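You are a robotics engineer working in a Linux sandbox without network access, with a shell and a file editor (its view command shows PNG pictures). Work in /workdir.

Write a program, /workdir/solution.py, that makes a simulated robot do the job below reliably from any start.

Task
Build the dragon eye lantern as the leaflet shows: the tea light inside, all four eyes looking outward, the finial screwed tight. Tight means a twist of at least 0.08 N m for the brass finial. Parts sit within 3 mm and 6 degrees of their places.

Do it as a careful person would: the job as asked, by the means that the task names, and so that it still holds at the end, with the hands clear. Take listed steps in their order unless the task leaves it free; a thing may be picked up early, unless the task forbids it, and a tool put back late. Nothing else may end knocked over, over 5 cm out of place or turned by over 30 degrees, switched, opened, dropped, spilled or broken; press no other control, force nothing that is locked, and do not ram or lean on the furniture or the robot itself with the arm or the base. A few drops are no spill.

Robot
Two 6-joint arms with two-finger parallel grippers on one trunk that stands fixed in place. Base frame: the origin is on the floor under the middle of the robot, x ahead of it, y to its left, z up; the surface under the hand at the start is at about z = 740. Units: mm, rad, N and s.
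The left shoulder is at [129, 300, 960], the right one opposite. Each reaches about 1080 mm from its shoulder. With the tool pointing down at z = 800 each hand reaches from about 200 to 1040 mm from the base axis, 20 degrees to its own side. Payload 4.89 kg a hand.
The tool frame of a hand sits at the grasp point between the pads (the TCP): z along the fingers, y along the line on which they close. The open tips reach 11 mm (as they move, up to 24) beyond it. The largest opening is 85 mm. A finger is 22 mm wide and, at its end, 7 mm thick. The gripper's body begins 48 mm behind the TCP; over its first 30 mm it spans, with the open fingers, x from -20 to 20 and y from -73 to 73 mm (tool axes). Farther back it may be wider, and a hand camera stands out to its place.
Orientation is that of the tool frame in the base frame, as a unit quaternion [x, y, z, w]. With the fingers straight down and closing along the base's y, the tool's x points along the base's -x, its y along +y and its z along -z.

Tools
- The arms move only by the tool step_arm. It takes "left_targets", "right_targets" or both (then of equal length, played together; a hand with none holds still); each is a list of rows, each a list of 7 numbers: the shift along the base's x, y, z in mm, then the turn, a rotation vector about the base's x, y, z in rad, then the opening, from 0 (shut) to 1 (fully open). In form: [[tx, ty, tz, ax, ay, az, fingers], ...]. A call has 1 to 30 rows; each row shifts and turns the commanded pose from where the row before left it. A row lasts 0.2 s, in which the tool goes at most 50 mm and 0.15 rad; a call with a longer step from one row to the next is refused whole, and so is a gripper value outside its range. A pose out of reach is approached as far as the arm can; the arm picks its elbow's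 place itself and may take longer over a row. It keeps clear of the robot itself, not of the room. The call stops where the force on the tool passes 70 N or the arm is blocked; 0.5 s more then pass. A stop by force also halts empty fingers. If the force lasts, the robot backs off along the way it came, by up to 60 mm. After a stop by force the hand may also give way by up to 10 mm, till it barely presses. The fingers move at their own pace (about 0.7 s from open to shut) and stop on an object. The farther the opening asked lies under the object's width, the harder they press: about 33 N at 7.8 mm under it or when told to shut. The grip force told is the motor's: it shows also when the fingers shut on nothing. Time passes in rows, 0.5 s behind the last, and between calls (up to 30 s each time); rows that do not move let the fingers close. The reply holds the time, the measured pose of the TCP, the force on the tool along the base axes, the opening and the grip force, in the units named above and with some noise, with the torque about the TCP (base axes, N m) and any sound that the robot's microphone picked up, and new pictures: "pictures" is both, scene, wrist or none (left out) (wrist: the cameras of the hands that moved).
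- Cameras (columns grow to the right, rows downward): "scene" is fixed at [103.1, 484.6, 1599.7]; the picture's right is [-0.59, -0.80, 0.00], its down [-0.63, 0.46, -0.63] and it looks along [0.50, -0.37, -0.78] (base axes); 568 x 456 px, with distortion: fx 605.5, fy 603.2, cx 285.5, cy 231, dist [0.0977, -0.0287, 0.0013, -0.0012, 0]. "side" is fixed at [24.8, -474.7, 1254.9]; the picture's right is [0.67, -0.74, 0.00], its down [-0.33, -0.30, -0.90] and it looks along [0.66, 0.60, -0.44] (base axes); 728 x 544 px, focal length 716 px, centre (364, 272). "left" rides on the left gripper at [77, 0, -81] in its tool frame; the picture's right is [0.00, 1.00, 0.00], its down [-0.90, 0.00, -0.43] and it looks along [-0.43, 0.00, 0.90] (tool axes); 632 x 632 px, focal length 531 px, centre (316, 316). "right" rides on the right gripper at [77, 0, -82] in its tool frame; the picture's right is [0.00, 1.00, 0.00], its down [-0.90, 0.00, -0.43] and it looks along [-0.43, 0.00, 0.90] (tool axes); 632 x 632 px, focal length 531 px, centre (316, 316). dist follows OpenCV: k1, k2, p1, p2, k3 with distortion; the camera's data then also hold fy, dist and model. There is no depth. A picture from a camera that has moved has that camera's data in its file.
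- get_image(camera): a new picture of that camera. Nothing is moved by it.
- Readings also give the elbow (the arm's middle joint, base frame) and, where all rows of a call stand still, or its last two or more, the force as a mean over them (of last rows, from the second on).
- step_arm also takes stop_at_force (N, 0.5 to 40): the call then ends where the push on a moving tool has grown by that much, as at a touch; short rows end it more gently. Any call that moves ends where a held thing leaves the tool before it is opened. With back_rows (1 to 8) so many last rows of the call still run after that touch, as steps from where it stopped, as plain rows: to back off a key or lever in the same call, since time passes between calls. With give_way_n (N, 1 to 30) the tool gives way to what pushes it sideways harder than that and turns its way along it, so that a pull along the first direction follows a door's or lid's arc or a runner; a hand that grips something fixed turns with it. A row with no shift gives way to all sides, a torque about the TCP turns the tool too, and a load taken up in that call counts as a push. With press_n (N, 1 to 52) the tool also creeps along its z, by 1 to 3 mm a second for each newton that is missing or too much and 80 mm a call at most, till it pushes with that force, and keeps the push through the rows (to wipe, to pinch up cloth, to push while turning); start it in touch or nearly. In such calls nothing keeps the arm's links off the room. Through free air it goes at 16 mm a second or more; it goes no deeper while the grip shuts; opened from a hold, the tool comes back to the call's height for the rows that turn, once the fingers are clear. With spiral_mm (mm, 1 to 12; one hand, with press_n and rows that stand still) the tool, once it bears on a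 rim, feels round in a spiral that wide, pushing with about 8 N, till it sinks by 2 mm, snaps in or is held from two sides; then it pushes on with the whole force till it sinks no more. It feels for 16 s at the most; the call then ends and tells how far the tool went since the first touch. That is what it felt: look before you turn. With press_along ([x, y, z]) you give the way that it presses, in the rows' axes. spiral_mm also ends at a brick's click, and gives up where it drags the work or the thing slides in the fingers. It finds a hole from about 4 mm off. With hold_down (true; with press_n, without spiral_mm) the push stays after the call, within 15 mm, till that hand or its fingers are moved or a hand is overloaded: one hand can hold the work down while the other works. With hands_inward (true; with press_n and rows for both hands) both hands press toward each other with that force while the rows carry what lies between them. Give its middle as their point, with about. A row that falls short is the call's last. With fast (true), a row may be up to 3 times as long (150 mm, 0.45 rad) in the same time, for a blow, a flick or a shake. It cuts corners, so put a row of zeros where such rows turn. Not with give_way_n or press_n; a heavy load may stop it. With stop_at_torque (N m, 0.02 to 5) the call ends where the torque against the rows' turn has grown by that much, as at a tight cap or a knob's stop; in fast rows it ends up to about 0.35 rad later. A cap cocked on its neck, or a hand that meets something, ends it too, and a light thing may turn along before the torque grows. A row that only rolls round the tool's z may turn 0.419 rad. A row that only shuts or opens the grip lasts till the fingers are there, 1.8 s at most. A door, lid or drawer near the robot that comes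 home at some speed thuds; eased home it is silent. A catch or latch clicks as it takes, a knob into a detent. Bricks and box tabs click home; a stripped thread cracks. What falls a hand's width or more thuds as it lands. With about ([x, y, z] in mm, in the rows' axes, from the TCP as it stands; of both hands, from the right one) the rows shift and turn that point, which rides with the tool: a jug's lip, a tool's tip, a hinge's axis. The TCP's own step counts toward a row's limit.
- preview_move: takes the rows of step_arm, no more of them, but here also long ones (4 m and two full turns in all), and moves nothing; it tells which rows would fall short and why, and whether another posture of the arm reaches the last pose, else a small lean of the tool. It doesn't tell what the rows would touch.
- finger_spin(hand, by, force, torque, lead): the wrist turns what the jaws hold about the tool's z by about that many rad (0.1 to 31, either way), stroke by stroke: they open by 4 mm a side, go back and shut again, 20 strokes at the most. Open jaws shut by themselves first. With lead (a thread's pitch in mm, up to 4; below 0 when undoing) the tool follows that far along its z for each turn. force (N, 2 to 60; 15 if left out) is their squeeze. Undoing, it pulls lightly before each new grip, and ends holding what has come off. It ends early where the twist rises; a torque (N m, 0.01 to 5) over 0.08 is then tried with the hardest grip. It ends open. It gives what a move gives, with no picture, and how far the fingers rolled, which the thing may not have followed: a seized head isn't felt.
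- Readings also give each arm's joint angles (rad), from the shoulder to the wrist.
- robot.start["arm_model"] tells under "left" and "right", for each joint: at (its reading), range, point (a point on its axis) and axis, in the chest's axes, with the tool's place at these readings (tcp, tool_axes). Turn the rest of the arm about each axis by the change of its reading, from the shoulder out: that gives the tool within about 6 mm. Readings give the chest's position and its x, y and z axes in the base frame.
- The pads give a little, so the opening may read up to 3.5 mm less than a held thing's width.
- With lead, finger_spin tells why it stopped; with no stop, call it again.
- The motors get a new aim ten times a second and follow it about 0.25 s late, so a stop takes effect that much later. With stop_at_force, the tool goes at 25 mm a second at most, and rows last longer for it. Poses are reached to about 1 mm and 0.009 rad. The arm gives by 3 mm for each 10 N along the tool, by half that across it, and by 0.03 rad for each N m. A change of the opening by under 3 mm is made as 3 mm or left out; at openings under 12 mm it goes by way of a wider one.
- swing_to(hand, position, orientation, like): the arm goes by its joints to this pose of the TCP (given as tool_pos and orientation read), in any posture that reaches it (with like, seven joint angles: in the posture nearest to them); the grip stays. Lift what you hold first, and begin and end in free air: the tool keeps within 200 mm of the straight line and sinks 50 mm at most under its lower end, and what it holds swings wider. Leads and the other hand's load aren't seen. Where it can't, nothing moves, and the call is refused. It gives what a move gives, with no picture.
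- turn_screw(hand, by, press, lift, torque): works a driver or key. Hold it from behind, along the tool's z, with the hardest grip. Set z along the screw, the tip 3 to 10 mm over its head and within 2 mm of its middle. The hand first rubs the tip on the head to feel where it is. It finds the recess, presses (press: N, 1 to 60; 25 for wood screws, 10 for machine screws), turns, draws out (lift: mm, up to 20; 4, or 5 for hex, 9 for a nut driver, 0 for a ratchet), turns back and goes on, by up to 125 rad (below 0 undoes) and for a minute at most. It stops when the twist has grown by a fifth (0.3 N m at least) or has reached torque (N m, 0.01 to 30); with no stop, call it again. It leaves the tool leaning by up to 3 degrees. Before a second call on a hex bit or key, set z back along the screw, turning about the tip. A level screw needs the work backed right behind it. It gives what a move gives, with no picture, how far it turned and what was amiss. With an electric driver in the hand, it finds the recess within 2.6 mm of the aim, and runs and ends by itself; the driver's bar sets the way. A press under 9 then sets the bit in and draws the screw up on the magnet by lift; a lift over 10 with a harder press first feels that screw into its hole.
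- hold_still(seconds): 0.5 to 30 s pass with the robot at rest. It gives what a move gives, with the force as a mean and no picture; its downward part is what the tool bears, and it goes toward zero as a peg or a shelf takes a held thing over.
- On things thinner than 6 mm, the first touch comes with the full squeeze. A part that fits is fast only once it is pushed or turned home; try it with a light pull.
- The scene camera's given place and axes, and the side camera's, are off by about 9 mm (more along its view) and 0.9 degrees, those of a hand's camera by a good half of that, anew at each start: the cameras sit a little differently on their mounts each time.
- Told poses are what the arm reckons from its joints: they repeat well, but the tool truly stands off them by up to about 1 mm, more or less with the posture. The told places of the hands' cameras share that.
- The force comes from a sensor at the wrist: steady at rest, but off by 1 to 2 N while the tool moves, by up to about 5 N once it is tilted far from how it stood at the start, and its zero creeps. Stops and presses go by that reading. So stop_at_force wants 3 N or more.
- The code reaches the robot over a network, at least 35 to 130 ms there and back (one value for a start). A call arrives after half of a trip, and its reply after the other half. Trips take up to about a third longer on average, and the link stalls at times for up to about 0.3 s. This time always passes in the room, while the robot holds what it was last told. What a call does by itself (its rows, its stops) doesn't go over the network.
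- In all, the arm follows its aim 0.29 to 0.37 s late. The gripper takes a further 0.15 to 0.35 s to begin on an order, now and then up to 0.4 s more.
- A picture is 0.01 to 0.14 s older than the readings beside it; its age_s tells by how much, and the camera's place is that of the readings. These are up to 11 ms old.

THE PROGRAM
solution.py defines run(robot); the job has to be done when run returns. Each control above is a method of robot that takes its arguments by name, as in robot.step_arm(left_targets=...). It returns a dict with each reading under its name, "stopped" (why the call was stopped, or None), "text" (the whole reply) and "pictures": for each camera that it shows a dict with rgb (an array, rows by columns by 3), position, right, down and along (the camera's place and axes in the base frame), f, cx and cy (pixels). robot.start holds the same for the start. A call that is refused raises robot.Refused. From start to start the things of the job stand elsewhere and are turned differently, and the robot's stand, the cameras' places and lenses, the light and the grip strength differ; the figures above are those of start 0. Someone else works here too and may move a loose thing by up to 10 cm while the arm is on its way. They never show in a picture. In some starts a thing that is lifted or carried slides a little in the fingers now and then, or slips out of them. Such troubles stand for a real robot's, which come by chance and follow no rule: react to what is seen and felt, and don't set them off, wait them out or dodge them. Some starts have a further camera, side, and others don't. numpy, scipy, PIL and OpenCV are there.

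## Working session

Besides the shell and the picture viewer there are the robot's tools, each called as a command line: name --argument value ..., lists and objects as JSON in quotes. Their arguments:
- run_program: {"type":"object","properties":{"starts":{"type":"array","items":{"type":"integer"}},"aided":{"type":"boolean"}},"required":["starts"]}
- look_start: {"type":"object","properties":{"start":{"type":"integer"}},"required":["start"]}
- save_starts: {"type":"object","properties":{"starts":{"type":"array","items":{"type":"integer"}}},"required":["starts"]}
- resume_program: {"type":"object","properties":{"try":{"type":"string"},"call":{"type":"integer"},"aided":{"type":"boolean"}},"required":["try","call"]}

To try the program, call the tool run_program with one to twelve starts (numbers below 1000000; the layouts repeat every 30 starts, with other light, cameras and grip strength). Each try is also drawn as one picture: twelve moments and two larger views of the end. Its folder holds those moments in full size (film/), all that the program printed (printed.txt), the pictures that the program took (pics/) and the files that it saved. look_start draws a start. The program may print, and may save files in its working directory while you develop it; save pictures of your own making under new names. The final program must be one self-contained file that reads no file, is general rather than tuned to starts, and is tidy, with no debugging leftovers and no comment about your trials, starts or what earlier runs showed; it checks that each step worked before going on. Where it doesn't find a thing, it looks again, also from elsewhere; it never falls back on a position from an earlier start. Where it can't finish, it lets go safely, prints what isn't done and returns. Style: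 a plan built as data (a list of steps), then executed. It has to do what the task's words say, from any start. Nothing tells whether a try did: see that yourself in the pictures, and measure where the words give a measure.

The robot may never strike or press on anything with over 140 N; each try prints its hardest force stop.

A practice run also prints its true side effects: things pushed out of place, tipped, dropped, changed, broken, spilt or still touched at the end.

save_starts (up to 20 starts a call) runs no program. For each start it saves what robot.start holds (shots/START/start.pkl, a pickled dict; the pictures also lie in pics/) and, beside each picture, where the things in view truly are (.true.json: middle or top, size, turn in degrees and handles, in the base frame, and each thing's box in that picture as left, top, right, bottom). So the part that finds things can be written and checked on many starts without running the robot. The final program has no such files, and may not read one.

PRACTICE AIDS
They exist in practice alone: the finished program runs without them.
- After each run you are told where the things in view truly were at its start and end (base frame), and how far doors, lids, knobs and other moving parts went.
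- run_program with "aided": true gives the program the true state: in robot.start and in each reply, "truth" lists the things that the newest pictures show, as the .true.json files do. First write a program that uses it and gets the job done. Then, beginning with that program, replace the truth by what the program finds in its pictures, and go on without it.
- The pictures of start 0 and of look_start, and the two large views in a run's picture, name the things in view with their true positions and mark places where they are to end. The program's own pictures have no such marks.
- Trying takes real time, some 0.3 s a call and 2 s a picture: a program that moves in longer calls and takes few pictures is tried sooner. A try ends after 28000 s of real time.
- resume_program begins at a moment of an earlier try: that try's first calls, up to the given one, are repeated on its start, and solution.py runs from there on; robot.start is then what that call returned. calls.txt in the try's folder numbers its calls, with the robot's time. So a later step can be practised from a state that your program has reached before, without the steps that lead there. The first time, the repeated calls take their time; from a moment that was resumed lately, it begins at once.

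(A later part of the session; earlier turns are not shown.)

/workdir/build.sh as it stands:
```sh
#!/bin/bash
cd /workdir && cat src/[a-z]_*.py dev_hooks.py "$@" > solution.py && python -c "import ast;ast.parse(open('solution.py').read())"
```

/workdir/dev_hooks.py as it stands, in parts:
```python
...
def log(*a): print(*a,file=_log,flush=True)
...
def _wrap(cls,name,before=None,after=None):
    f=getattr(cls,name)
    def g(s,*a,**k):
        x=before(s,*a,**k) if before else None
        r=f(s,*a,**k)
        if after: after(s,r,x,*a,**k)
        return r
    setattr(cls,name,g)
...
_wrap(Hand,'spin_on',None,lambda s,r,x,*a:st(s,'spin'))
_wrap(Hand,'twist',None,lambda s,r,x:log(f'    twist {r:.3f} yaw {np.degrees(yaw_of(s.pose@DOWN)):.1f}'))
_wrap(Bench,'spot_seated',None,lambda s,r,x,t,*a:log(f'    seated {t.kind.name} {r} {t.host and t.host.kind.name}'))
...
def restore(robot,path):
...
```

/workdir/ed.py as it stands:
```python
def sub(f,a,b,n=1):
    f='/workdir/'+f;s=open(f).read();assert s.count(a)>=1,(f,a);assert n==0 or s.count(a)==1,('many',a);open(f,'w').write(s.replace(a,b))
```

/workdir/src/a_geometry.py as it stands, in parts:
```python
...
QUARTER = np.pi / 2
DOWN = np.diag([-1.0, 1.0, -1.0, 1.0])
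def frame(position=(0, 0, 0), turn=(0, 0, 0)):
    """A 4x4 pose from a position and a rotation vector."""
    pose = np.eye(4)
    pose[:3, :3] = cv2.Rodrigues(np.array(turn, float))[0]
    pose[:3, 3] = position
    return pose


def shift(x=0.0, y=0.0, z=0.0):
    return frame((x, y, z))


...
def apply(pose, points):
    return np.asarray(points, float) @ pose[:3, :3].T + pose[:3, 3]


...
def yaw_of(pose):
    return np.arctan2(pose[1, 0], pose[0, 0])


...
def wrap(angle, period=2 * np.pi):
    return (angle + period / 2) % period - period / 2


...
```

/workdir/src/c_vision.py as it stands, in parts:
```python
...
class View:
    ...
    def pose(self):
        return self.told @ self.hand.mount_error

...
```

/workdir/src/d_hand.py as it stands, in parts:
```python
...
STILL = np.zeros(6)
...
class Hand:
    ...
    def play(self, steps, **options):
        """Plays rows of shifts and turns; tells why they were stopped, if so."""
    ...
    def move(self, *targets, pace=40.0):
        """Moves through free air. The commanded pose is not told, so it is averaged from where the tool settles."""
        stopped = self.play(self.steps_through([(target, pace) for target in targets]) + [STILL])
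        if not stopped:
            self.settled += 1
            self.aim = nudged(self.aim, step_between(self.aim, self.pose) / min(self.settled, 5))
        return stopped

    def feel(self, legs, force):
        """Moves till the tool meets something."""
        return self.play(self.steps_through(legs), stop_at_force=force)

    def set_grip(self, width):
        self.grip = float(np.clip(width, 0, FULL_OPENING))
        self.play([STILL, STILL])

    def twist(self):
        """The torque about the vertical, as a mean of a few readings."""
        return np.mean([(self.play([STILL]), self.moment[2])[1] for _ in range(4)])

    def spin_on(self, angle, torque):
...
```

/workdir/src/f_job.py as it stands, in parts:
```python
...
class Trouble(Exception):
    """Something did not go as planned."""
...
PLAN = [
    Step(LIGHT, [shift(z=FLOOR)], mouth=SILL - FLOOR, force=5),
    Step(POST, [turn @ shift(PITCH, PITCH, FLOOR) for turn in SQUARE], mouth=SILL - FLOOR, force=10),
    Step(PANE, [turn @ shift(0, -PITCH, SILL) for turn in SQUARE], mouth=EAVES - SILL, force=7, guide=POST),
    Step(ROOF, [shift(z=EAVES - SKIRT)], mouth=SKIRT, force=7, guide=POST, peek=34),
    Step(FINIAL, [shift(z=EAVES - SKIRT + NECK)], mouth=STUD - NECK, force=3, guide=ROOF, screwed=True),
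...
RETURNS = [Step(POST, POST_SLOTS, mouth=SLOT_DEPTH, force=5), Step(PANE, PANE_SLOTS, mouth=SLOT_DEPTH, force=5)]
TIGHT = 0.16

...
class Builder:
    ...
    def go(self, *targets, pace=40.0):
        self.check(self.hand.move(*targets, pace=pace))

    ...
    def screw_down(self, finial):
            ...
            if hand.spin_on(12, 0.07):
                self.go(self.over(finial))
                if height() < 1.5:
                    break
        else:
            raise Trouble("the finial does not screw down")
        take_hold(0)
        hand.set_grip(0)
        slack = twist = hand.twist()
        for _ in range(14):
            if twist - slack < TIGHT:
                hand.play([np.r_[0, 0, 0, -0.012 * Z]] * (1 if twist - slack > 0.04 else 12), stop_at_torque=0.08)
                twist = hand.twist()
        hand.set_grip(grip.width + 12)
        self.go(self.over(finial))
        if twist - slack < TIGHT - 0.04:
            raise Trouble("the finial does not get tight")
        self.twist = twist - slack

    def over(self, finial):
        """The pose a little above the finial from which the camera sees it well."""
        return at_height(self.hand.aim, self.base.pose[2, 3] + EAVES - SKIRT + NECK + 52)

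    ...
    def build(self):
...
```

```bash
cd /workdir && cat runs/021_start2/log.txt | cut -c1-220 | awk '/feel 3N/{f=1} f' | grep -v "fit base"
```

```text
  feel 3N to 920.9 call 248 t=489.2 p=[643.3 141.2 929.9] F=[0.6 0.4 0.4] M=[-0.09  0.07  0.  ] w=26.4 gf=42.1 stop=row 12 : touch []
  grip 35 call 249 t=490.7 p=[643.4 141.1 929.9] F=[ 0.5 -0.1  0.2] M=[ 0.03  0.07 -0.01] w=35.1 gf=0.1 stop=None []
== call 251 t=493.6 cpu=2
    finial [642.74 141.09 898.02] n430 e0.78 c1.00
  look 4 call 253 t=494.7 at [642.92 140.74 949.89] rot [  0.31   0.89 -15.68]
    fit roof n432 e0.76 c0.95 [ 0.55  0.78 -0.45] [ 0.06 -0.02 -0.17]
  spin call 255 t=542.2 p=[642.2 141.2 928.6] F=[ 0.7  0.7 -0.4] M=[-0.09  0.09  0.  ] w=39.1 gf=0.0 stop=None ['fingers rolled: 12.008', 'strokes: 5']
    finial [643.28 141.53 903.31] n123 e0.55 c0.82
  look 5 call 257 t=543.3 at [641.72 140.77 950.5 ] rot [  -1.15   -0.13 -103.61]
    fit roof n444 e0.77 c0.99 [-1.22  0.7  -0.11] [-0.17 -0.06 -0.07]
  spin call 259 t=592.7 p=[642.8 141.1 927.4] F=[ 0.4 -0.2 -0.5] M=[ 0.05  0.05 -0.02] w=39.1 gf=0.0 stop=None ['fingers rolled: 12.008', 'strokes: 5']
    finial [641.76 141.56 903.34] n122 e0.74 c0.82
  look 6 call 261 t=593.9 at [642.15 140.6  950.22] rot [   0.02   -0.7  -103.26]
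    fit roof n450 e0.74 c0.98 [-0.35  0.68 -0.3 ] [-0.23 -0.04 -0.46]
  spin call 263 t=643.9 p=[642.6 141.7 925.5] F=[ 0.5  1.1 -0.7] M=[-0.15  0.06  0.  ] w=40.3 gf=0.0 stop=None ['fingers rolled: 12.008', 'strokes: 5']
    finial [642.59 141.56 901.21] n124 e0.63 c0.82
  look 7 call 265 t=645.0 at [641.97 141.25 950.57] rot [   0.44    0.35 -103.32]
    fit roof n448 e0.78 c0.99 [-0.76  0.67 -0.09] [-0.19 -0.01 -0.72]
  spin call 267 t=667.1 p=[642.7 141.4 925.4] F=[0.5 0.2 0.4] M=[0.   0.07 0.  ] w=40.9 gf=0.1 stop=the twist at the wrist rose to the torque asked for ['fingers rolled: 1.379', 'strokes: 3']
    finial [642.24 141.52 899.41] n123 e0.63 c0.78
  look 8 call 269 t=668.3 at [642.26 141.05 949.99] rot [  0.12  -0.11 -54.24]
    fit roof n424 e0.73 c0.99 [-0.06  0.08 -0.48] [-0.05  0.03  1.1 ]
  grip 0 call 271 t=674.4 p=[642.7 141.4 923.8] F=[ 1.  -0.3  0.3] M=[0.02 0.11 0.  ] w=26.4 gf=42.8 stop=None []
    twist -0.005 yaw 43.3
    twist 0.035 yaw 41.1
    twist 0.015 yaw 40.6
    twist 0.023 yaw 40.0
    twist 0.025 yaw 39.5
    twist 0.043 yaw 39.0
    twist 0.057 yaw 38.9
    twist 0.060 yaw 38.8
    twist 0.058 yaw 38.7
    twist 0.062 yaw 38.5
    twist 0.068 yaw 38.4
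    twist 0.062 yaw 38.3
    twist 0.057 yaw 38.2
    twist 0.052 yaw 38.1
    twist 0.055 yaw 38.1
  grip 39 call 346 t=748.0 p=[642.9 141.4 923.9] F=[1.1 0.1 0.6] M=[0.01 0.14 0.  ] w=39.1 gf=0.1 stop=None []
    finial [642.5  141.08 898.64] n123 e0.62 c0.80
TROUBLE <run_path>.Trouble: the finial does not get tight n123 e0.62 c0.80
== call 348 t=750.4 cpu=7
    finial [642.5  141.08 898.64] n123 e0.62 c0.80
  look 9 call 350 t=751.5 at [643.24 141.38 950.07] rot [ 0.2   0.2  38.04]
    fit roof n434 e0.77 c0.99 [ 0.15  0.29 -0.65] [ 0.01  0.09 -2.01]
  spin call 352 t=768.2 p=[642.4 140.2 923.6] F=[1.1 0.4 0. ] M=[-0.03  0.14  0.  ] w=40.0 gf=0.1 stop=the twist at the wrist rose to the torque asked for ['fingers rolled: 0.0', 'strokes: 2']
    finial [642.7  141.16 898.15] n124 e0.58 c0.85
  look 10 call 354 t=769.3 at [642.6  140.4  950.55] rot [ 0.26 -0.08 39.19]
    fit roof n436 e0.73 c0.99 [ 0.25 -0.22 -0.53] [0.05 0.12 0.17]
  grip 0 call 356 t=774.7 p=[642.9 140.2 923. ] F=[0.9 0.1 0.7] M=[0.05 0.16 0.  ] w=26.4 gf=43.2 stop=None []
    twist -0.003 yaw 43.5
    twist 0.028 yaw 41.4
    twist 0.005 yaw 40.9
    twist 0.020 yaw 40.0
    twist 0.013 yaw 39.3
    twist 0.025 yaw 38.7
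    twist 0.035 yaw 38.1
    twist 0.023 yaw 37.9
    twist 0.013 yaw 37.4
    twist -0.007 yaw 37.0
    twist 0.033 yaw 36.7
    twist 0.050 yaw 36.5
    twist 0.058 yaw 36.4
    twist 0.068 yaw 36.4
    twist 0.062 yaw 36.4
  grip 39 call 431 t=849.0 p=[642.8 140.7 923.2] F=[ 0.1  0.4 -0.1] M=[-0.04  0.01  0.  ] w=39.1 gf=0.1 stop=None []
    finial [642.5  140.65 898.53] n122 e0.61 c0.80
TROUBLE <run_path>.Trouble: the finial does not get tight n122 e0.61 c0.80
== call 433 t=851.2 cpu=9
    finial [642.5  140.65 898.53] n122 e0.61 c0.80
  look 11 call 435 t=852.4 at [642.68 140.79 949.62] rot [ 0.09  0.04 36.34]
    fit roof n436 e0.76 c1.00 [ 0.27  0.03 -0.28] [ 0.04  0.09 -2.78]
  spin call 437 t=868.6 p=[642.8 140.7 923.6] F=[0.3 0.8 0.3] M=[-0.09  0.04  0.01] w=40.0 gf=0.1 stop=the twist at the wrist rose to the torque asked for ['fingers rolled: 0.0', 'strokes: 2']
    finial [642.71 140.78 898.84] n122 e0.64 c0.82
  look 12 call 439 t=869.7 at [642.91 140.99 950.95] rot [ 0.1   0.1  40.04]
    fit roof n435 e0.76 c1.00 [ 0.2   0.01 -0.5 ] [-0.04  0.12  0.19]
  grip 0 call 441 t=875.3 p=[643.  140.8 923.1] F=[0.7 0.6 0.3] M=[-0.06  0.09  0.  ] w=26.4 gf=42.7 stop=None []
    twist 0.007 yaw 43.6
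    twist 0.028 yaw 41.8
    twist 0.018 yaw 41.2
    twist 0.017 yaw 40.3
    twist 0.023 yaw 39.5
    twist 0.010 yaw 39.2
    twist 0.040 yaw 38.6
    twist 0.028 yaw 38.3
    twist 0.022 yaw 37.9
    twist 0.010 yaw 37.4
    twist 0.033 yaw 37.1
    twist 0.007 yaw 36.8
    twist 0.048 yaw 36.7
    twist 0.013 yaw 36.4
    twist 0.018 yaw 36.2
  grip 39 call 516 t=949.3 p=[643.  141.2 923.3] F=[0.8 0.2 0. ] M=[-0.02  0.09  0.01] w=39.1 gf=0.1 stop=None []
    finial [642.78 141.1  898.22] n124 e0.57 c0.82
TROUBLE <run_path>.Trouble: the finial does not get tight n124 e0.57 c0.82
== call 518 t=951.6 cpu=11
    finial [642.78 141.1  898.22] n124 e0.57 c0.82
  look 13 call 520 t=952.7 at [643.08 141.16 950.41] rot [ 0.02  0.1  36.15]
    fit roof n437 e0.75 c1.00 [ 0.22  0.04 -0.42] [ 0.03  0.09 -2.75]
  spin call 522 t=969.2 p=[642.4 141.2 924. ] F=[1.4 0.3 0.1] M=[-0.02  0.17  0.01] w=40.0 gf=0.0 stop=the twist at the wrist rose to the torque asked for ['fingers rolled: 0.0', 'strokes: 2']
    finial [642.36 140.88 898.71] n122 e0.60 c0.82
  look 14 call 524 t=970.4 at [642.51 141.3  950.46] rot [ 0.05  0.15 41.01]
    fit roof n438 e0.75 c1.00 [ 0.02  0.22 -0.48] [0.   0.11 0.31]
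  grip 0 call 526 t=976.0 p=[642.8 141.3 923.8] F=[0.5 0.5 0.4] M=[-0.06  0.05  0.  ] w=26.4 gf=43.0 stop=None []
    twist 0.013 yaw 43.8
    twist 0.025 yaw 42.1
    twist 0.018 yaw 41.5
    twist 0.020 yaw 40.7
    twist 0.025 yaw 39.9
    twist 0.013 yaw 39.3
    twist 0.015 yaw 38.5
    twist 0.018 yaw 38.1
    twist 0.010 yaw 37.6
    twist 0.003 yaw 37.1
    twist 0.038 yaw 36.8
    twist 0.013 yaw 36.4
    twist 0.055 yaw 36.3
    twist 0.068 yaw 36.1
    twist 0.065 yaw 36.1
  grip 39 call 601 t=1050.0 p=[642.9 141.2 923.9] F=[2.1 0.1 0.6] M=[0.02 0.26 0.  ] w=39.1 gf=0.1 stop=None []
    finial [642.5  141.08 898.3 ] n123 e0.56 c0.81
TROUBLE <run_path>.Trouble: the finial does not get tight n123 e0.56 c0.81
== call 603 t=1052.2 cpu=13
    finial [642.5  141.08 898.3 ] n123 e0.56 c0.81
  look 15 call 605 t=1053.4 at [642.85 141.16 950.48] rot [-0.05  0.18 36.09]
    fit roof n435 e0.77 c0.98 [ 0.23  0.05 -0.42] [ 0.05  0.08 -2.77]
  spin call 607 t=1070.0 p=[642.9 141.1 924.2] F=[0.9 0.4 0.5] M=[-0.03  0.1   0.01] w=40.3 gf=0.0 stop=the twist at the wrist rose to the torque asked for ['fingers rolled: 0.0', 'strokes: 2']
    finial [642.55 140.78 898.78] n122 e0.58 c0.84
  look 16 call 609 t=1071.1 at [642.64 141.2  950.19] rot [ 0.04 -0.04 40.36]
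    fit roof n438 e0.75 c1.00 [ 0.24  0.   -0.69] [0.01 0.12 0.77]
  grip 0 call 611 t=1076.4 p=[642.9 141.2 923.3] F=[0.7 0.3 0.8] M=[-0.01  0.05  0.01] w=26.4 gf=43.2 stop=None []
    twist 0.010 yaw 43.6
    twist 0.043 yaw 41.4
    twist 0.030 yaw 40.9
    twist 0.033 yaw 40.1
    twist 0.025 yaw 39.5
    twist 0.028 yaw 38.9
    twist 0.013 yaw 38.5
    twist 0.028 yaw 38.0
    twist 0.015 yaw 37.6
    twist 0.015 yaw 37.2
    twist 0.038 yaw 36.8
    twist 0.007 yaw 36.6
    twist 0.048 yaw 36.4
    twist 0.057 yaw 36.3
    twist 0.060 yaw 36.2
  grip 39 call 686 t=1150.8 p=[643.  141.3 923.5] F=[0.8 0.3 0.9] M=[-0.02  0.1   0.  ] w=39.1 gf=0.2 stop=None []
    finial [642.41 140.74 898.43] n122 e0.60 c0.82
TROUBLE <run_path>.Trouble: the finial does not get tight n122 e0.60 c0.82
== call 688 t=1153.1 cpu=15
    finial [642.41 140.74 898.43] n122 e0.60 c0.82
  look 17 call 690 t=1154.2 at [642.79 141.58 949.97] rot [ 0.01 -0.03 36.22]
    fit roof n438 e0.75 c1.00 [ 0.21  0.04 -0.5 ] [ 0.05  0.08 -2.77]
  spin call 692 t=1171.0 p=[643.1 141.3 924.4] F=[1.  0.8 0.7] M=[-0.08  0.13  0.  ] w=40.3 gf=0.2 stop=the twist at the wrist rose to the torque asked for ['fingers rolled: 0.017', 'strokes: 2']
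    finial [642.27 140.93 898.98] n122 e0.63 c0.82
  look 18 call 694 t=1172.2 at [642.85 141.58 950.8 ] rot [ 0.05  0.04 42.14]
    fit roof n436 e0.76 c1.00 [ 0.18  0.   -0.5 ] [0.   0.13 0.85]
  grip 0 call 696 t=1177.5 p=[643.1 141.3 923.4] F=[1.4 1.1 0.6] M=[-0.13  0.19  0.01] w=26.4 gf=42.8 stop=None []
    twist 0.005 yaw 43.5
    twist 0.033 yaw 41.2
    twist 0.025 yaw 40.7
    twist 0.010 yaw 39.9
    twist 0.018 yaw 39.3
    twist 0.013 yaw 39.2
    twist 0.023 yaw 38.4
    twist 0.010 yaw 38.0
    twist 0.000 yaw 37.4
    twist 0.010 yaw 37.0
    twist 0.033 yaw 36.7
    twist 0.040 yaw 36.6
    twist 0.010 yaw 36.3
    twist 0.050 yaw 36.2
    twist 0.062 yaw 36.1
  grip 39 call 771 t=1252.0 p=[643.2 141.5 923.6] F=[0.4 0.3 0.1] M=[-0.01  0.05 -0.01] w=39.1 gf=0.0 stop=None []
    finial [642.42 140.96 898.61] n122 e0.60 c0.81
TROUBLE <run_path>.Trouble: the finial does not get tight n122 e0.60 c0.81
== call 773 t=1254.3 cpu=17
    finial [642.42 140.96 898.61] n122 e0.60 c0.81
  look 19 call 775 t=1255.5 at [643.18 141.52 950.07] rot [ 0.02  0.05 36.1 ]
    fit roof n439 e0.77 c1.00 [ 0.24  0.01 -0.47] [ 0.04  0.11 -2.79]
  spin call 777 t=1272.1 p=[643.4 141.4 924.2] F=[1.2 0.1 0.5] M=[0.02 0.15 0.  ] w=40.3 gf=0.1 stop=the twist at the wrist rose to the torque asked for ['fingers rolled: 0.0', 'strokes: 2']
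    finial [642.48 140.92 898.63] n122 e0.59 c0.84
  look 20 call 779 t=1273.3 at [643.28 141.58 950.47] rot [ 0.01  0.13 41.33]
    fit roof n436 e0.76 c1.00 [ 0.18 -0.   -0.56] [0.01 0.11 0.9 ]
  grip 0 call 781 t=1278.9 p=[642.7 141.  923.2] F=[ 1.5 -0.2  0.2] M=[ 0.01  0.15 -0.01] w=26.4 gf=43.0 stop=None []
    twist -0.020 yaw 43.3
    twist 0.025 yaw 40.6
    twist 0.028 yaw 40.1
    twist 0.022 yaw 39.6
    twist 0.022 yaw 39.4
    twist 0.030 yaw 39.2
    twist 0.025 yaw 39.0
    twist 0.023 yaw 38.9
    twist 0.020 yaw 38.6
    twist 0.007 yaw 38.6
    twist 0.003 yaw 38.1
    twist -0.005 yaw 37.6
    twist -0.013 yaw 37.1
    twist -0.003 yaw 36.6
    twist 0.020 yaw 36.4
  grip 39 call 856 t=1353.5 p=[642.8 141.1 923.4] F=[1.3 0.5 0.7] M=[-0.03  0.16 -0.01] w=39.1 gf=0.1 stop=None []
    finial [642.54 140.87 898.58] n124 e0.60 c0.87
TROUBLE <run_path>.Trouble: the finial does not get tight n124 e0.60 c0.87
== call 858 t=1355.8 cpu=19
    finial [642.54 140.87 898.58] n124 e0.60 c0.87
  look 21 call 860 t=1356.9 at [642.39 141.09 949.44] rot [-0.04  0.14 36.35]
    fit roof n438 e0.78 c1.00 [ 0.24  0.04 -0.6 ] [ 0.04  0.09 -2.76]
  spin call 862 t=1374.3 p=[642.7 140.8 923.8] F=[1.1 0.6 0.6] M=[-0.04  0.13 -0.02] w=40.0 gf=0.0 stop=the twist at the wrist rose to the torque asked for ['fingers rolled: 0.0', 'strokes: 2']
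    finial [642.36 140.83 898.87] n122 e0.62 c0.83
  look 22 call 864 t=1375.4 at [642.65 141.03 950.15] rot [-0.02  0.22 40.57]
    fit roof n433 e0.77 c1.00 [ 0.42  0.03 -0.58] [0.   0.16 0.25]
  grip 0 call 866 t=1380.9 p=[642.6 140.8 924.3] F=[1.  1.1 0.8] M=[-0.1   0.12 -0.01] w=26.4 gf=42.4 stop=None []
    twist -0.025 yaw 43.3
    twist 0.020 yaw 41.6
    twist 0.015 yaw 41.1
    twist 0.013 yaw 40.2
    twist 0.007 yaw 39.5
    twist 0.005 yaw 38.8
    twist 0.007 yaw 38.2
    twist 0.007 yaw 37.7
    twist 0.000 yaw 37.2
    twist 0.010 yaw 36.7
    twist 0.020 yaw 36.4
    twist 0.045 yaw 36.4
    twist 0.055 yaw 36.4
    twist 0.057 yaw 36.3
    twist 0.055 yaw 36.3
  grip 39 call 941 t=1455.4 p=[642.8 141.1 924.4] F=[0.4 0.9 0.6] M=[-0.07  0.04 -0.01] w=39.1 gf=0.1 stop=None []
    finial [642.54 140.94 898.5 ] n123 e0.60 c0.80
TROUBLE <run_path>.Trouble: the finial does not get tight n123 e0.60 c0.80
== call 943 t=1457.7 cpu=22
    finial [642.54 140.94 898.5 ] n123 e0.60 c0.80
  look 23 call 945 t=1458.9 at [642.97 141.26 950.53] rot [ 0.03 -0.23 36.19]
    fit roof n441 e0.77 c1.00 [ 0.27  0.03 -0.46] [ 0.07  0.11 -2.79]
  spin call 947 t=1475.8 p=[643.2 141.3 923.4] F=[1.3 0.3 0.7] M=[ 0.    0.17 -0.01] w=40.0 gf=0.0 stop=the twist at the wrist rose to the torque asked for ['fingers rolled: 0.0', 'strokes: 2']
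    finial [642.62 140.96 898.33] n122 e0.56 c0.82
  look 24 call 949 t=1476.9 at [643.29 141.54 950.68] rot [ 0.1  -0.16 40.46]
    fit roof n442 e0.76 c1.00 [ 0.15 -0.03 -0.48] [0.02 0.09 0.49]
  grip 0 call 951 t=1482.2 p=[642.5 141.1 923.3] F=[ 1.5 -0.2  0.8] M=[ 0.02  0.16 -0.02] w=26.4 gf=42.3 stop=None []
    twist -0.018 yaw 43.8
    twist 0.028 yaw 41.8
    twist 0.050 yaw 41.3
    twist 0.010 yaw 41.1
    twist 0.003 yaw 40.4
    twist 0.010 yaw 39.8
    twist 0.010 yaw 39.2
    twist 0.003 yaw 38.6
    twist 0.013 yaw 38.2
    twist 0.000 yaw 37.7
    twist 0.000 yaw 37.2
    twist 0.020 yaw 36.8
    twist 0.017 yaw 36.6
    twist 0.003 yaw 36.3
    twist 0.043 yaw 36.1
  grip 39 call 1026 t=1556.3 p=[642.8 141.1 923.5] F=[1.  0.4 1.2] M=[ 0.    0.12 -0.01] w=39.1 gf=0.0 stop=None []
    finial [642.48 141.   898.65] n124 e0.63 c0.81
TROUBLE <run_path>.Trouble: the finial does not get tight n124 e0.63 c0.81
== call 1028 t=1558.5 cpu=24
    finial [642.48 141.   898.65] n124 e0.63 c0.81
  look 25 call 1030 t=1559.7 at [642.77 141.34 950.36] rot [ 0.03 -0.17 36.1 ]
    fit roof n437 e0.77 c1.00 [ 0.21  0.02 -0.38] [ 0.05  0.09 -2.79]
  spin call 1032 t=1576.0 p=[642.9 141.3 925.1] F=[1.2 0.1 0.9] M=[ 0.04  0.17 -0.01] w=40.3 gf=0.0 stop=the twist at the wrist rose to the torque asked for ['fingers rolled: 0.0', 'strokes: 2']
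    finial [642.67 141.01 898.43] n122 e0.59 c0.82
  look 26 call 1034 t=1577.2 at [642.91 141.31 950.17] rot [ 0.1  -0.08 40.76]
    fit roof n437 e0.75 c1.00 [ 0.23  0.2  -0.77] [-0.02  0.13  0.29]
  grip 0 call 1036 t=1582.5 p=[643.2 141.1 923.2] F=[1.  0.2 1.1] M=[ 0.06  0.14 -0.02] w=26.4 gf=42.8 stop=None []
    twist -0.013 yaw 43.9
    twist 0.033 yaw 42.1
    twist 0.035 yaw 41.7
    twist 0.035 yaw 41.5
    twist 0.037 yaw 41.3
    twist 0.035 yaw 41.1
    twist 0.043 yaw 41.0
    twist 0.038 yaw 40.9
    twist 0.030 yaw 40.6
    twist 0.025 yaw 40.4
    twist 0.003 yaw 40.1
    twist -0.003 yaw 39.5
    twist -0.007 yaw 38.9
    twist 0.000 yaw 38.3
    twist 0.007 yaw 37.7
  grip 39 call 1111 t=1656.9 p=[643.1 141.2 923.3] F=[0.5 0.7 1.3] M=[-0.04  0.07  0.01] w=39.1 gf=0.0 stop=None []
    finial [642.48 141.16 897.93] n122 e0.54 c0.78
TROUBLE <run_path>.Trouble: the finial does not get tight n122 e0.54 c0.78
== call 1113 t=1659.2 cpu=26
    finial [642.48 141.16 897.93] n122 e0.54 c0.78
  look 27 call 1115 t=1660.3 at [643.02 141.59 950.28] rot [ 0.07 -0.02 37.74]
    fit roof n437 e0.77 c1.00 [ 0.18  0.08 -0.49] [ 0.04  0.1  -2.46]
  spin call 1117 t=1677.0 p=[642.3 141.2 923.8] F=[0.9 0.  1. ] M=[ 0.05  0.12 -0.01] w=40.0 gf=0.0 stop=the twist at the wrist rose to the torque asked for ['fingers rolled: 0.0', 'strokes: 2']
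    finial [642.57 141.13 898.3 ] n123 e0.57 c0.82
  look 28 call 1119 t=1678.1 at [642.41 141.48 950.33] rot [ 0.08  0.03 40.51]
    fit roof n437 e0.74 c1.00 [ 0.05  0.33 -0.68] [-0.02  0.13  0.14]
  grip 0 call 1121 t=1683.5 p=[642.6 141.1 923.1] F=[ 0.8 -0.1  0.8] M=[ 0.06  0.1  -0.01] w=26.4 gf=42.6 stop=None []
    twist -0.007 yaw 43.5
    twist 0.020 yaw 41.9
    twist 0.003 yaw 41.3
    twist -0.013 yaw 40.9
    twist 0.007 yaw 39.8
    twist 0.003 yaw 39.3
    twist 0.003 yaw 38.6
    twist 0.005 yaw 38.0
    twist -0.003 yaw 37.6
    twist -0.003 yaw 37.0
    twist 0.025 yaw 36.7
    twist 0.028 yaw 36.5
    twist 0.043 yaw 36.4
    twist 0.043 yaw 36.3
    twist 0.057 yaw 36.3
  grip 39 call 1196 t=1757.7 p=[642.8 141.  923.3] F=[ 1.4 -0.6  0.4] M=[0.13 0.19 0.  ] w=39.1 gf=0.1 stop=None []
    finial [642.12 141.   898.73] n123 e0.65 c0.79
TROUBLE <run_path>.Trouble: the finial does not get tight n123 e0.65 c0.79
== call 1198 t=1760.0 cpu=28
    finial [642.12 141.   898.73] n123 e0.65 c0.79
  look 29 call 1200 t=1761.2 at [642.77 141.21 950.19] rot [ 0.02  0.04 36.26]
    fit roof n436 e0.77 c0.99 [ 0.21  0.03 -0.44] [ 0.03  0.1  -2.78]
  spin call 1202 t=1778.4 p=[642.8 140.9 924.1] F=[ 1.8 -0.1  0.8] M=[0.06 0.26 0.  ] w=40.3 gf=0.0 stop=the twist at the wrist rose to the torque asked for ['fingers rolled: 0.0', 'strokes: 2']
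    finial [642.23 140.78 899.06] n122 e0.64 c0.83
  look 30 call 1204 t=1779.5 at [643.34 141.32 950.82] rot [ 0.07  0.11 40.8 ]
    fit roof n434 e0.76 c1.00 [ 0.24  0.01 -0.47] [-0.01  0.14  0.  ]
  grip 0 call 1206 t=1784.8 p=[643.3 141.1 923. ] F=[1.1 0.2 1.3] M=[0.04 0.17 0.  ] w=26.4 gf=43.2 stop=None []
    twist -0.007 yaw 43.9
    twist 0.033 yaw 42.2
    twist 0.013 yaw 41.9
    twist 0.010 yaw 41.1
    twist -0.007 yaw 40.2
    twist 0.003 yaw 39.7
    twist -0.003 yaw 39.2
    twist -0.013 yaw 38.5
    twist -0.007 yaw 38.0
    twist 0.003 yaw 37.4
    twist -0.003 yaw 36.8
    twist 0.003 yaw 36.5
    twist 0.028 yaw 36.4
    twist 0.040 yaw 36.1
    twist 0.050 yaw 36.1
  grip 39 call 1281 t=1859.1 p=[643.3 141.4 923.1] F=[ 1.3 -0.2  1. ] M=[ 0.07  0.19 -0.02] w=39.1 gf=0.1 stop=None []
    finial [642.79 141.17 898.13] n122 e0.54 c0.83
TROUBLE <run_path>.Trouble: the finial does not get tight n122 e0.54 c0.83
```

```bash
cd /workdir && python - <<'E'
from ed import sub
sub('src/f_job.py','''        slack = twist = hand.twist()
        for _ in range(14):
            if twist - slack < TIGHT:
                hand.play([np.r_[0, 0, 0, -0.012 * Z]] * (1 if twist - slack > 0.04 else 12), stop_at_torque=0.08)
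                twist = hand.twist()
        hand.set_grip(grip.width + 12)
        self.go(self.over(finial))
        if twist - slack < TIGHT - 0.04:
            raise Trouble("the finial does not get tight")
        self.twist = twist - slack
''','''        zero, twists = hand.twist(0), [0.0]
        while len(twists) < 22 and twists[-1] < TIGHT:
            twists.append(hand.twist(0.022 if twists[-1] < 0.05 else 0.011) - zero)
        hand.twist(-0.07)
        hand.set_grip(grip.width + 12)
        self.go(self.over(finial))
        if max(twists) < 0.75 * TIGHT:
            raise Trouble("the finial does not get tight")
        self.twist = max(twists)
''')
sub('src/d_hand.py','''    def twist(self):
        """The torque about the vertical, as a mean of a few readings."""
        return np.mean([(self.play([STILL]), self.moment[2])[1] for _ in range(4)])
''','''    def twist(self, angle):
        """Turns clockwise about the vertical; tells the torque against that, as a mean of a few readings."""
        torques = []
        for step in np.r_[0, 0, 0, -angle * Z], STILL, STILL, STILL, STILL:
            self.play([step])
            torques.append(self.moment[2])
        return np.mean(torques[1:])
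''')
sub('dev_hooks.py',"_wrap(Hand,'twist',None,lambda s,r,x:log(f'    twist {r:.3f} yaw {np.degrees(yaw_of(s.pose@DOWN)):.1f}'))","_wrap(Hand,'twist',None,lambda s,r,x,a:print(f' tw {r:.3f}@{np.degrees(yaw_of(s.pose@DOWN)):.1f}',end='',file=_log))")
E
cat > x_res.py <<'E'
def tr(robot,tag=''):
    T=robot.get_image(camera='left')['truth']
    log('\n   truth',tag,[(t['name'][-6:],t['centre'],t['yaw']) for t in T if t['name'] in('brass finial','lantern roof','lantern base')])
def run(robot):
    b=restore(robot,'/workdir/runs/017_start2/s_0229.pkl');h=b.hand
    try: b.build()
    except Exception: print(traceback.format_exc()[-200:]);log(traceback.format_exc())
    tr(robot);h.move(shift(z=-26)@h.aim,pace=3);h.set_grip(0)
    for k in range(20):
        h.twist(-0.012)
        if k%5==4: tr(robot)
    h.set_grip(40)
E
./build.sh x_res.py
```

```text
(no output)
```

resume_program --try "017_start2" --call 229 --aided true

```text
start 2: the program ran to its end; ended at 862 s after 242 calls; force stops 0; side effects: none; picture: runs/022_start2/film.png
truly, at the start (base frame, mm): lantern base middle [643.0, 141.0, 754.0], turned 105.0 degrees; electric tea light middle [463.0, 102.0, 761.0], turned -141.0 degrees; grooved post middle [471.0, 5.0, 802.0], turned -88.0 degrees; eye pane middle [465.0, 335.0, 793.0], turned -97.0 degrees; grooved post middle [519.0, 6.0, 802.0], turned -88.0 degrees; eye pane middle [514.0, 329.0, 793.0], turned -97.0 degrees; grooved post middle [567.0, 8.0, 802.0], turned -88.0 degrees; eye pane middle [564.0, 323.0, 793.0], turned -97.0 degrees; grooved post middle [615.0, 10.0, 802.0], turned -88.0 degrees; eye pane middle [613.0, 316.0, 793.0], turned -97.0 degrees; lantern roof middle [550.0, -172.0, 772.0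], turned -84.0 degrees; brass finial middle [749.0, 293.0, 755.0], turned 67.0 degrees; pane holder middle [545.0, 325.0, 753.0], turned -97.0 degrees; post holder middle [543.0, 7.0, 753.0], turned -88.0 degrees; leaflet middle [936.0, 34.0, 873.0], turned -81.0 degrees; spacer pillar middle [580.0, -365.0, 776.0], turned -90.0 degrees
truly, at the end (base frame, mm): lantern base middle [643.0, 141.0, 754.0], turned 101.0 degrees; grooved post middle [594.0, 174.0, 802.0], turned -78.0 degrees; eye pane middle [652.0, 97.0, 810.0], turned 12.0 degrees; grooved post middle [692.0, 109.0, 802.0], turned -78.0 degrees; grooved post middle [610.0, 92.0, 802.0], turned -78.0 degrees; eye pane middle [599.0, 132.0, 810.0], turned -78.0 degrees; lantern roof middle [643.0, 141.0, 877.0], turned 14.0 degrees; brass finial middle [643.0, 141.0, 914.0], turned 63.0 degrees; post holder middle [543.0, 7.0, 753.0], turned -88.0 degrees; pane holder middle [543.0, 325.0, 753.0], turned -98.0 degrees; leaflet middle [936.0, 34.0, 873.0], turned -81.0 degrees; thick washer middle [528.0, -494.0, 759.0], turned -90.0 degrees; thick washer middle [528.0, -448.0, 759.0], turned -90.0 degrees; nylon bush middle [528.0, -402.0, 761.0], turned -90.0 degrees; centring pin middle [580.0, -485.0, 768.0], turned -90.0 degrees; spacer pillar middle [580.0, -425.0, 776.0], turned -90.0 degrees
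The lantern is built; the finial took a twist of 0.22 N m.
```

```bash
cd /workdir && cat runs/022_start2/log.txt | grep -E " tw |truth" | cut -c1-400 | head -20
```

```text
 tw 0.000@43.8 tw 0.038@42.6 tw 0.075@41.6 tw 0.100@40.7 tw 0.105@40.4 tw 0.107@39.5 tw 0.115@39.3 tw 0.107@38.3 tw 0.115@37.8 tw 0.107@36.9 tw 0.110@36.6 tw 0.110@35.6 tw 0.117@35.4 tw 0.122@34.6 tw 0.130@33.8 tw 0.122@33.5 tw 0.217@32.9 tw -0.013@36.6  grip 39 call 362 t=760.4 p=[642.9 141.3 922.9] F=[ 0.8 -0.4  0.5] M=[0.08 0.1  0.  ] w=39.1 gf=0.0 stop=None []
   truth  [('n base', [643.0, 141.0, 754.0], 101.0), ('n roof', [643.0, 141.0, 877.0], 11.0), ('finial', [643.0, 141.0, 914.0], 50.0)]
 tw -0.038@37.0 tw -0.070@37.6 tw -0.100@38.5 tw -0.102@38.9 tw -0.110@39.9
   truth  [('n base', [643.0, 141.0, 754.0], 101.0), ('n roof', [643.0, 141.0, 877.0], 13.0), ('finial', [643.0, 141.0, 914.0], 53.0)]
 tw -0.115@40.3 tw -0.110@41.2 tw -0.115@41.5 tw -0.115@42.5 tw -0.128@43.2
   truth  [('n base', [643.0, 141.0, 754.0], 101.0), ('n roof', [643.0, 141.0, 877.0], 14.0), ('finial', [643.0, 141.0, 914.0], 56.0)]
 tw -0.130@43.7 tw -0.117@44.5 tw -0.122@45.4 tw -0.120@45.7 tw -0.133@46.4
   truth  [('n base', [643.0, 141.0, 754.0], 101.0), ('n roof', [643.0, 141.0, 877.0], 14.0), ('finial', [643.0, 141.0, 914.0], 60.0)]
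 tw -0.135@47.2 tw -0.122@48.0 tw -0.130@48.5 tw -0.117@49.3 tw -0.115@50.1
   truth  [('n base', [643.0, 141.0, 754.0], 101.0), ('n roof', [643.0, 141.0, 877.0], 14.0), ('finial', [643.0, 141.0, 914.0], 63.0)]
```

```bash
cd /workdir && tail -3 runs/022_start2/calls.txt; cat > x_res.py <<'E'
def rel(robot):
    T={t['name']:t['yaw'] for t in robot.get_image(camera='left')['truth']};return f"[{T['brass finial']-T['lantern roof']:.0f} r{T['lantern roof']:.0f} b{T.get('lantern base',0):.0f}]"
def run(robot):
    b=restore(robot,'/workdir/runs/017_start2/s_0229.pkl');h=b.hand;h.aim=h.pose.copy();h.grip=40
    h.set_grip(0)
    for a,n in ((-0.06,14),(0.06,13),(0.02,14),(-0.02,12)):
        for k in range(n):
            h.twist(a)
            if k%2: print(rel(robot),end='',file=_log)
        log('')
    h.set_grip(40)
E
./build.sh x_res.py
```

```text
469 860.4 s step_arm
470 860.5 s get_image
471 862.0 s step_arm
```

resume_program --try "022_start2" --call 471 --aided true

```text
start 2: the program ran to its end; ended at 1116 s after 294 calls; force stops 0; side effects: none; picture: runs/023_start2/film.png
truly, at the start (base frame, mm): lantern base middle [643.0, 141.0, 754.0], turned 105.0 degrees; electric tea light middle [463.0, 102.0, 761.0], turned -141.0 degrees; grooved post middle [471.0, 5.0, 802.0], turned -88.0 degrees; eye pane middle [465.0, 335.0, 793.0], turned -97.0 degrees; grooved post middle [519.0, 6.0, 802.0], turned -88.0 degrees; eye pane middle [514.0, 329.0, 793.0], turned -97.0 degrees; grooved post middle [567.0, 8.0, 802.0], turned -88.0 degrees; eye pane middle [564.0, 323.0, 793.0], turned -97.0 degrees; grooved post middle [615.0, 10.0, 802.0], turned -88.0 degrees; eye pane middle [613.0, 316.0, 793.0], turned -97.0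 degrees; lantern roof middle [550.0, -172.0, 772.0], turned -84.0 degrees; brass finial middle [749.0, 293.0, 755.0], turned 67.0 degrees; pane holder middle [545.0, 325.0, 753.0], turned -97.0 degrees; post holder middle [543.0, 7.0, 753.0], turned -88.0 degrees; leaflet middle [936.0, 34.0, 873.0], turned -81.0 degrees; spacer pillar middle [580.0, -365.0, 776.0], turned -90.0 degrees
truly, at the end (base frame, mm): lantern base middle [643.0, 141.0, 754.0], turned 101.0 degrees; grooved post middle [594.0, 174.0, 802.0], turned -78.0 degrees; eye pane middle [652.0, 97.0, 810.0], turned 11.0 degrees; grooved post middle [692.0, 108.0, 802.0], turned -78.0 degrees; grooved post middle [610.0, 92.0, 802.0], turned -78.0 degrees; eye pane middle [598.0, 132.0, 810.0], turned -79.0 degrees; lantern roof middle [643.0, 141.0, 877.0], turned 13.0 degrees; brass finial middle [643.0, 141.0, 914.0], turned 64.0 degrees; post holder middle [543.0, 7.0, 753.0], turned -88.0 degrees; pane holder middle [543.0, 325.0, 753.0], turned -98.0 degrees; leaflet middle [936.0, 34.0, 873.0], turned -81.0 degrees; thick washer middle [528.0, -494.0, 759.0], turned -90.0 degrees; thick washer middle [528.0, -448.0, 759.0], turned -90.0 degrees; nylon bush middle [528.0, -402.0, 761.0], turned -90.0 degrees; centring pin middle [580.0, -485.0, 768.0], turned -90.0 degrees; spacer pillar middle [580.0, -425.0, 776.0], turned -90.0 degrees
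```

```bash
cd /workdir && cat runs/023_start2/log.txt | grep -E " tw |truth" | sed 's/ tw / /g'| cut -c1-500 | head -20
```

```text
 -0.075@53.7 -0.073@57.1[56 r14 b101] -0.055@60.7 -0.037@63.8[63 r14 b101] -0.015@67.4 -0.013@70.8[70 r14 b101] -0.010@74.3 -0.015@77.7[77 r14 b101] -0.018@81.1 -0.013@84.7[84 r14 b101] -0.023@88.1 -0.010@91.5[91 r14 b101] -0.013@94.9 -0.010@98.1[97 r14 b101]
 0.003@95.1 0.007@91.5[92 r13 b101] 0.007@88.2 -0.003@84.8[85 r13 b101] 0.010@81.4 0.005@78.0[78 r13 b101] 0.003@74.3 0.007@70.9[71 r13 b101] 0.005@67.4 0.015@64.0[65 r12 b101] 0.030@60.9 0.033@57.4[61 r10 b101] 0.060@53.7
 0.062@53.0 0.075@51.4[56 r9 b101] 0.065@50.5 0.062@49.0[53 r9 b101] 0.085@48.2 0.092@46.8[51 r9 b101] 0.083@45.9 0.105@44.5[49 r9 b101] 0.095@43.7 0.103@42.3[48 r8 b101] 0.110@41.2 0.115@40.2[46 r8 b101] 0.120@38.8 0.128@37.8[43 r8 b101]
 0.003@38.8 -0.025@39.7[43 r10 b101] -0.025@41.0 -0.050@41.9[44 r12 b101] -0.088@43.4 -0.098@44.2[45 r13 b101] -0.095@45.6 -0.088@46.5[47 r13 b101] -0.093@47.6 -0.088@49.0[50 r13 b101] -0.095@50.1 -0.090@51.2[52 r13 b101]
```

```bash
cd /workdir && python - <<'E'
from ed import sub
sub('src/f_job.py','''        zero, twists = hand.twist(0), [0.0]
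        while len(twists) < 22 and twists[-1] < TIGHT:
            twists.append(hand.twist(0.022 if twists[-1] < 0.05 else 0.011) - zero)
        hand.twist(-0.07)
''','''        hand.feel([(shift(z=-3) @ hand.aim, 1)], 15)
        zero, twists = hand.twist(0), [0.0]
        while len(twists) < 30 and twists[-1] < 2.1 * TIGHT:
            twists.append(hand.twist(0.022) - zero)
        hand.twist(-0.05)
        hand.feel([(shift(z=3) @ hand.aim, 1)], 15)
''')
sub('src/f_job.py','max(twists) < 0.75 * TIGHT','max(twists) < 1.4 * TIGHT')
sub('src/f_job.py','TIGHT = 0.16','TIGHT = 0.08')
sub('dev_hooks.py','''    except Exception: print(traceback.format_exc()[-200:]);log(traceback.format_exc())
''','''    except Exception: print(traceback.format_exc()[-200:]);log(traceback.format_exc())
    judge(robot)
def judge(robot):
    T=[]
    for cam in ('scene','side','left'):
        try: T+=robot.get_image(camera=cam).get('truth') or []
        except robot.Refused: pass
    T={(t['name'],*t['centre']):t for t in T}.values();B=[t for t in T if t['name']=='lantern base']
    if not B: return
    B=frame([*B[0]['centre'][:2],740],[0,0,np.radians(B[0]['yaw'])]);out=[]
    for name,k in (('electric tea light',0),('grooved post',1),('eye pane',2),('lantern roof',3),('brass finial',4)):
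        for t in T:
            if t['name']==name:
                P=frame(t['centre'],[0,0,np.radians(t['yaw'])]);mid=PLAN[k].part.shape.middle
                d,a=min((np.linalg.norm(apply(B@s,mid)-P[:3,3]),np.degrees(wrap(yaw_of(inverse(B@s)@P),[1e-6,QUARTER,2*np.pi,QUARTER,1e-6][k]))) for s in PLAN[k].seats)
                out.append(f"{name[-5:].strip()} {d:.1f}/{a:.0f}/{t['tilt']}")
    log('JUDGE',', '.join(out),f'cpu={_time.process_time():.0f}')
''')
E
cat > rep.sh <<'E'
#!/bin/bash
for d in /workdir/runs/$1_*; do echo "== $(basename $d) $(grep -c 'feel .*touch' $d/log.txt) touches, $(grep -c PUT $d/log.txt) puts"; grep -E "TROUBLE|JUDGE|Error" $d/log.txt | sed 's/<run_path>.Trouble: //; s/stopped in //; s/(left hand)//; s/; the commanded pose is now the measured one//' | cut -c1-200 | uniq -c | head -${2:-6}; done
E
chmod +x rep.sh; ./build.sh
```

```text
(no output)
```

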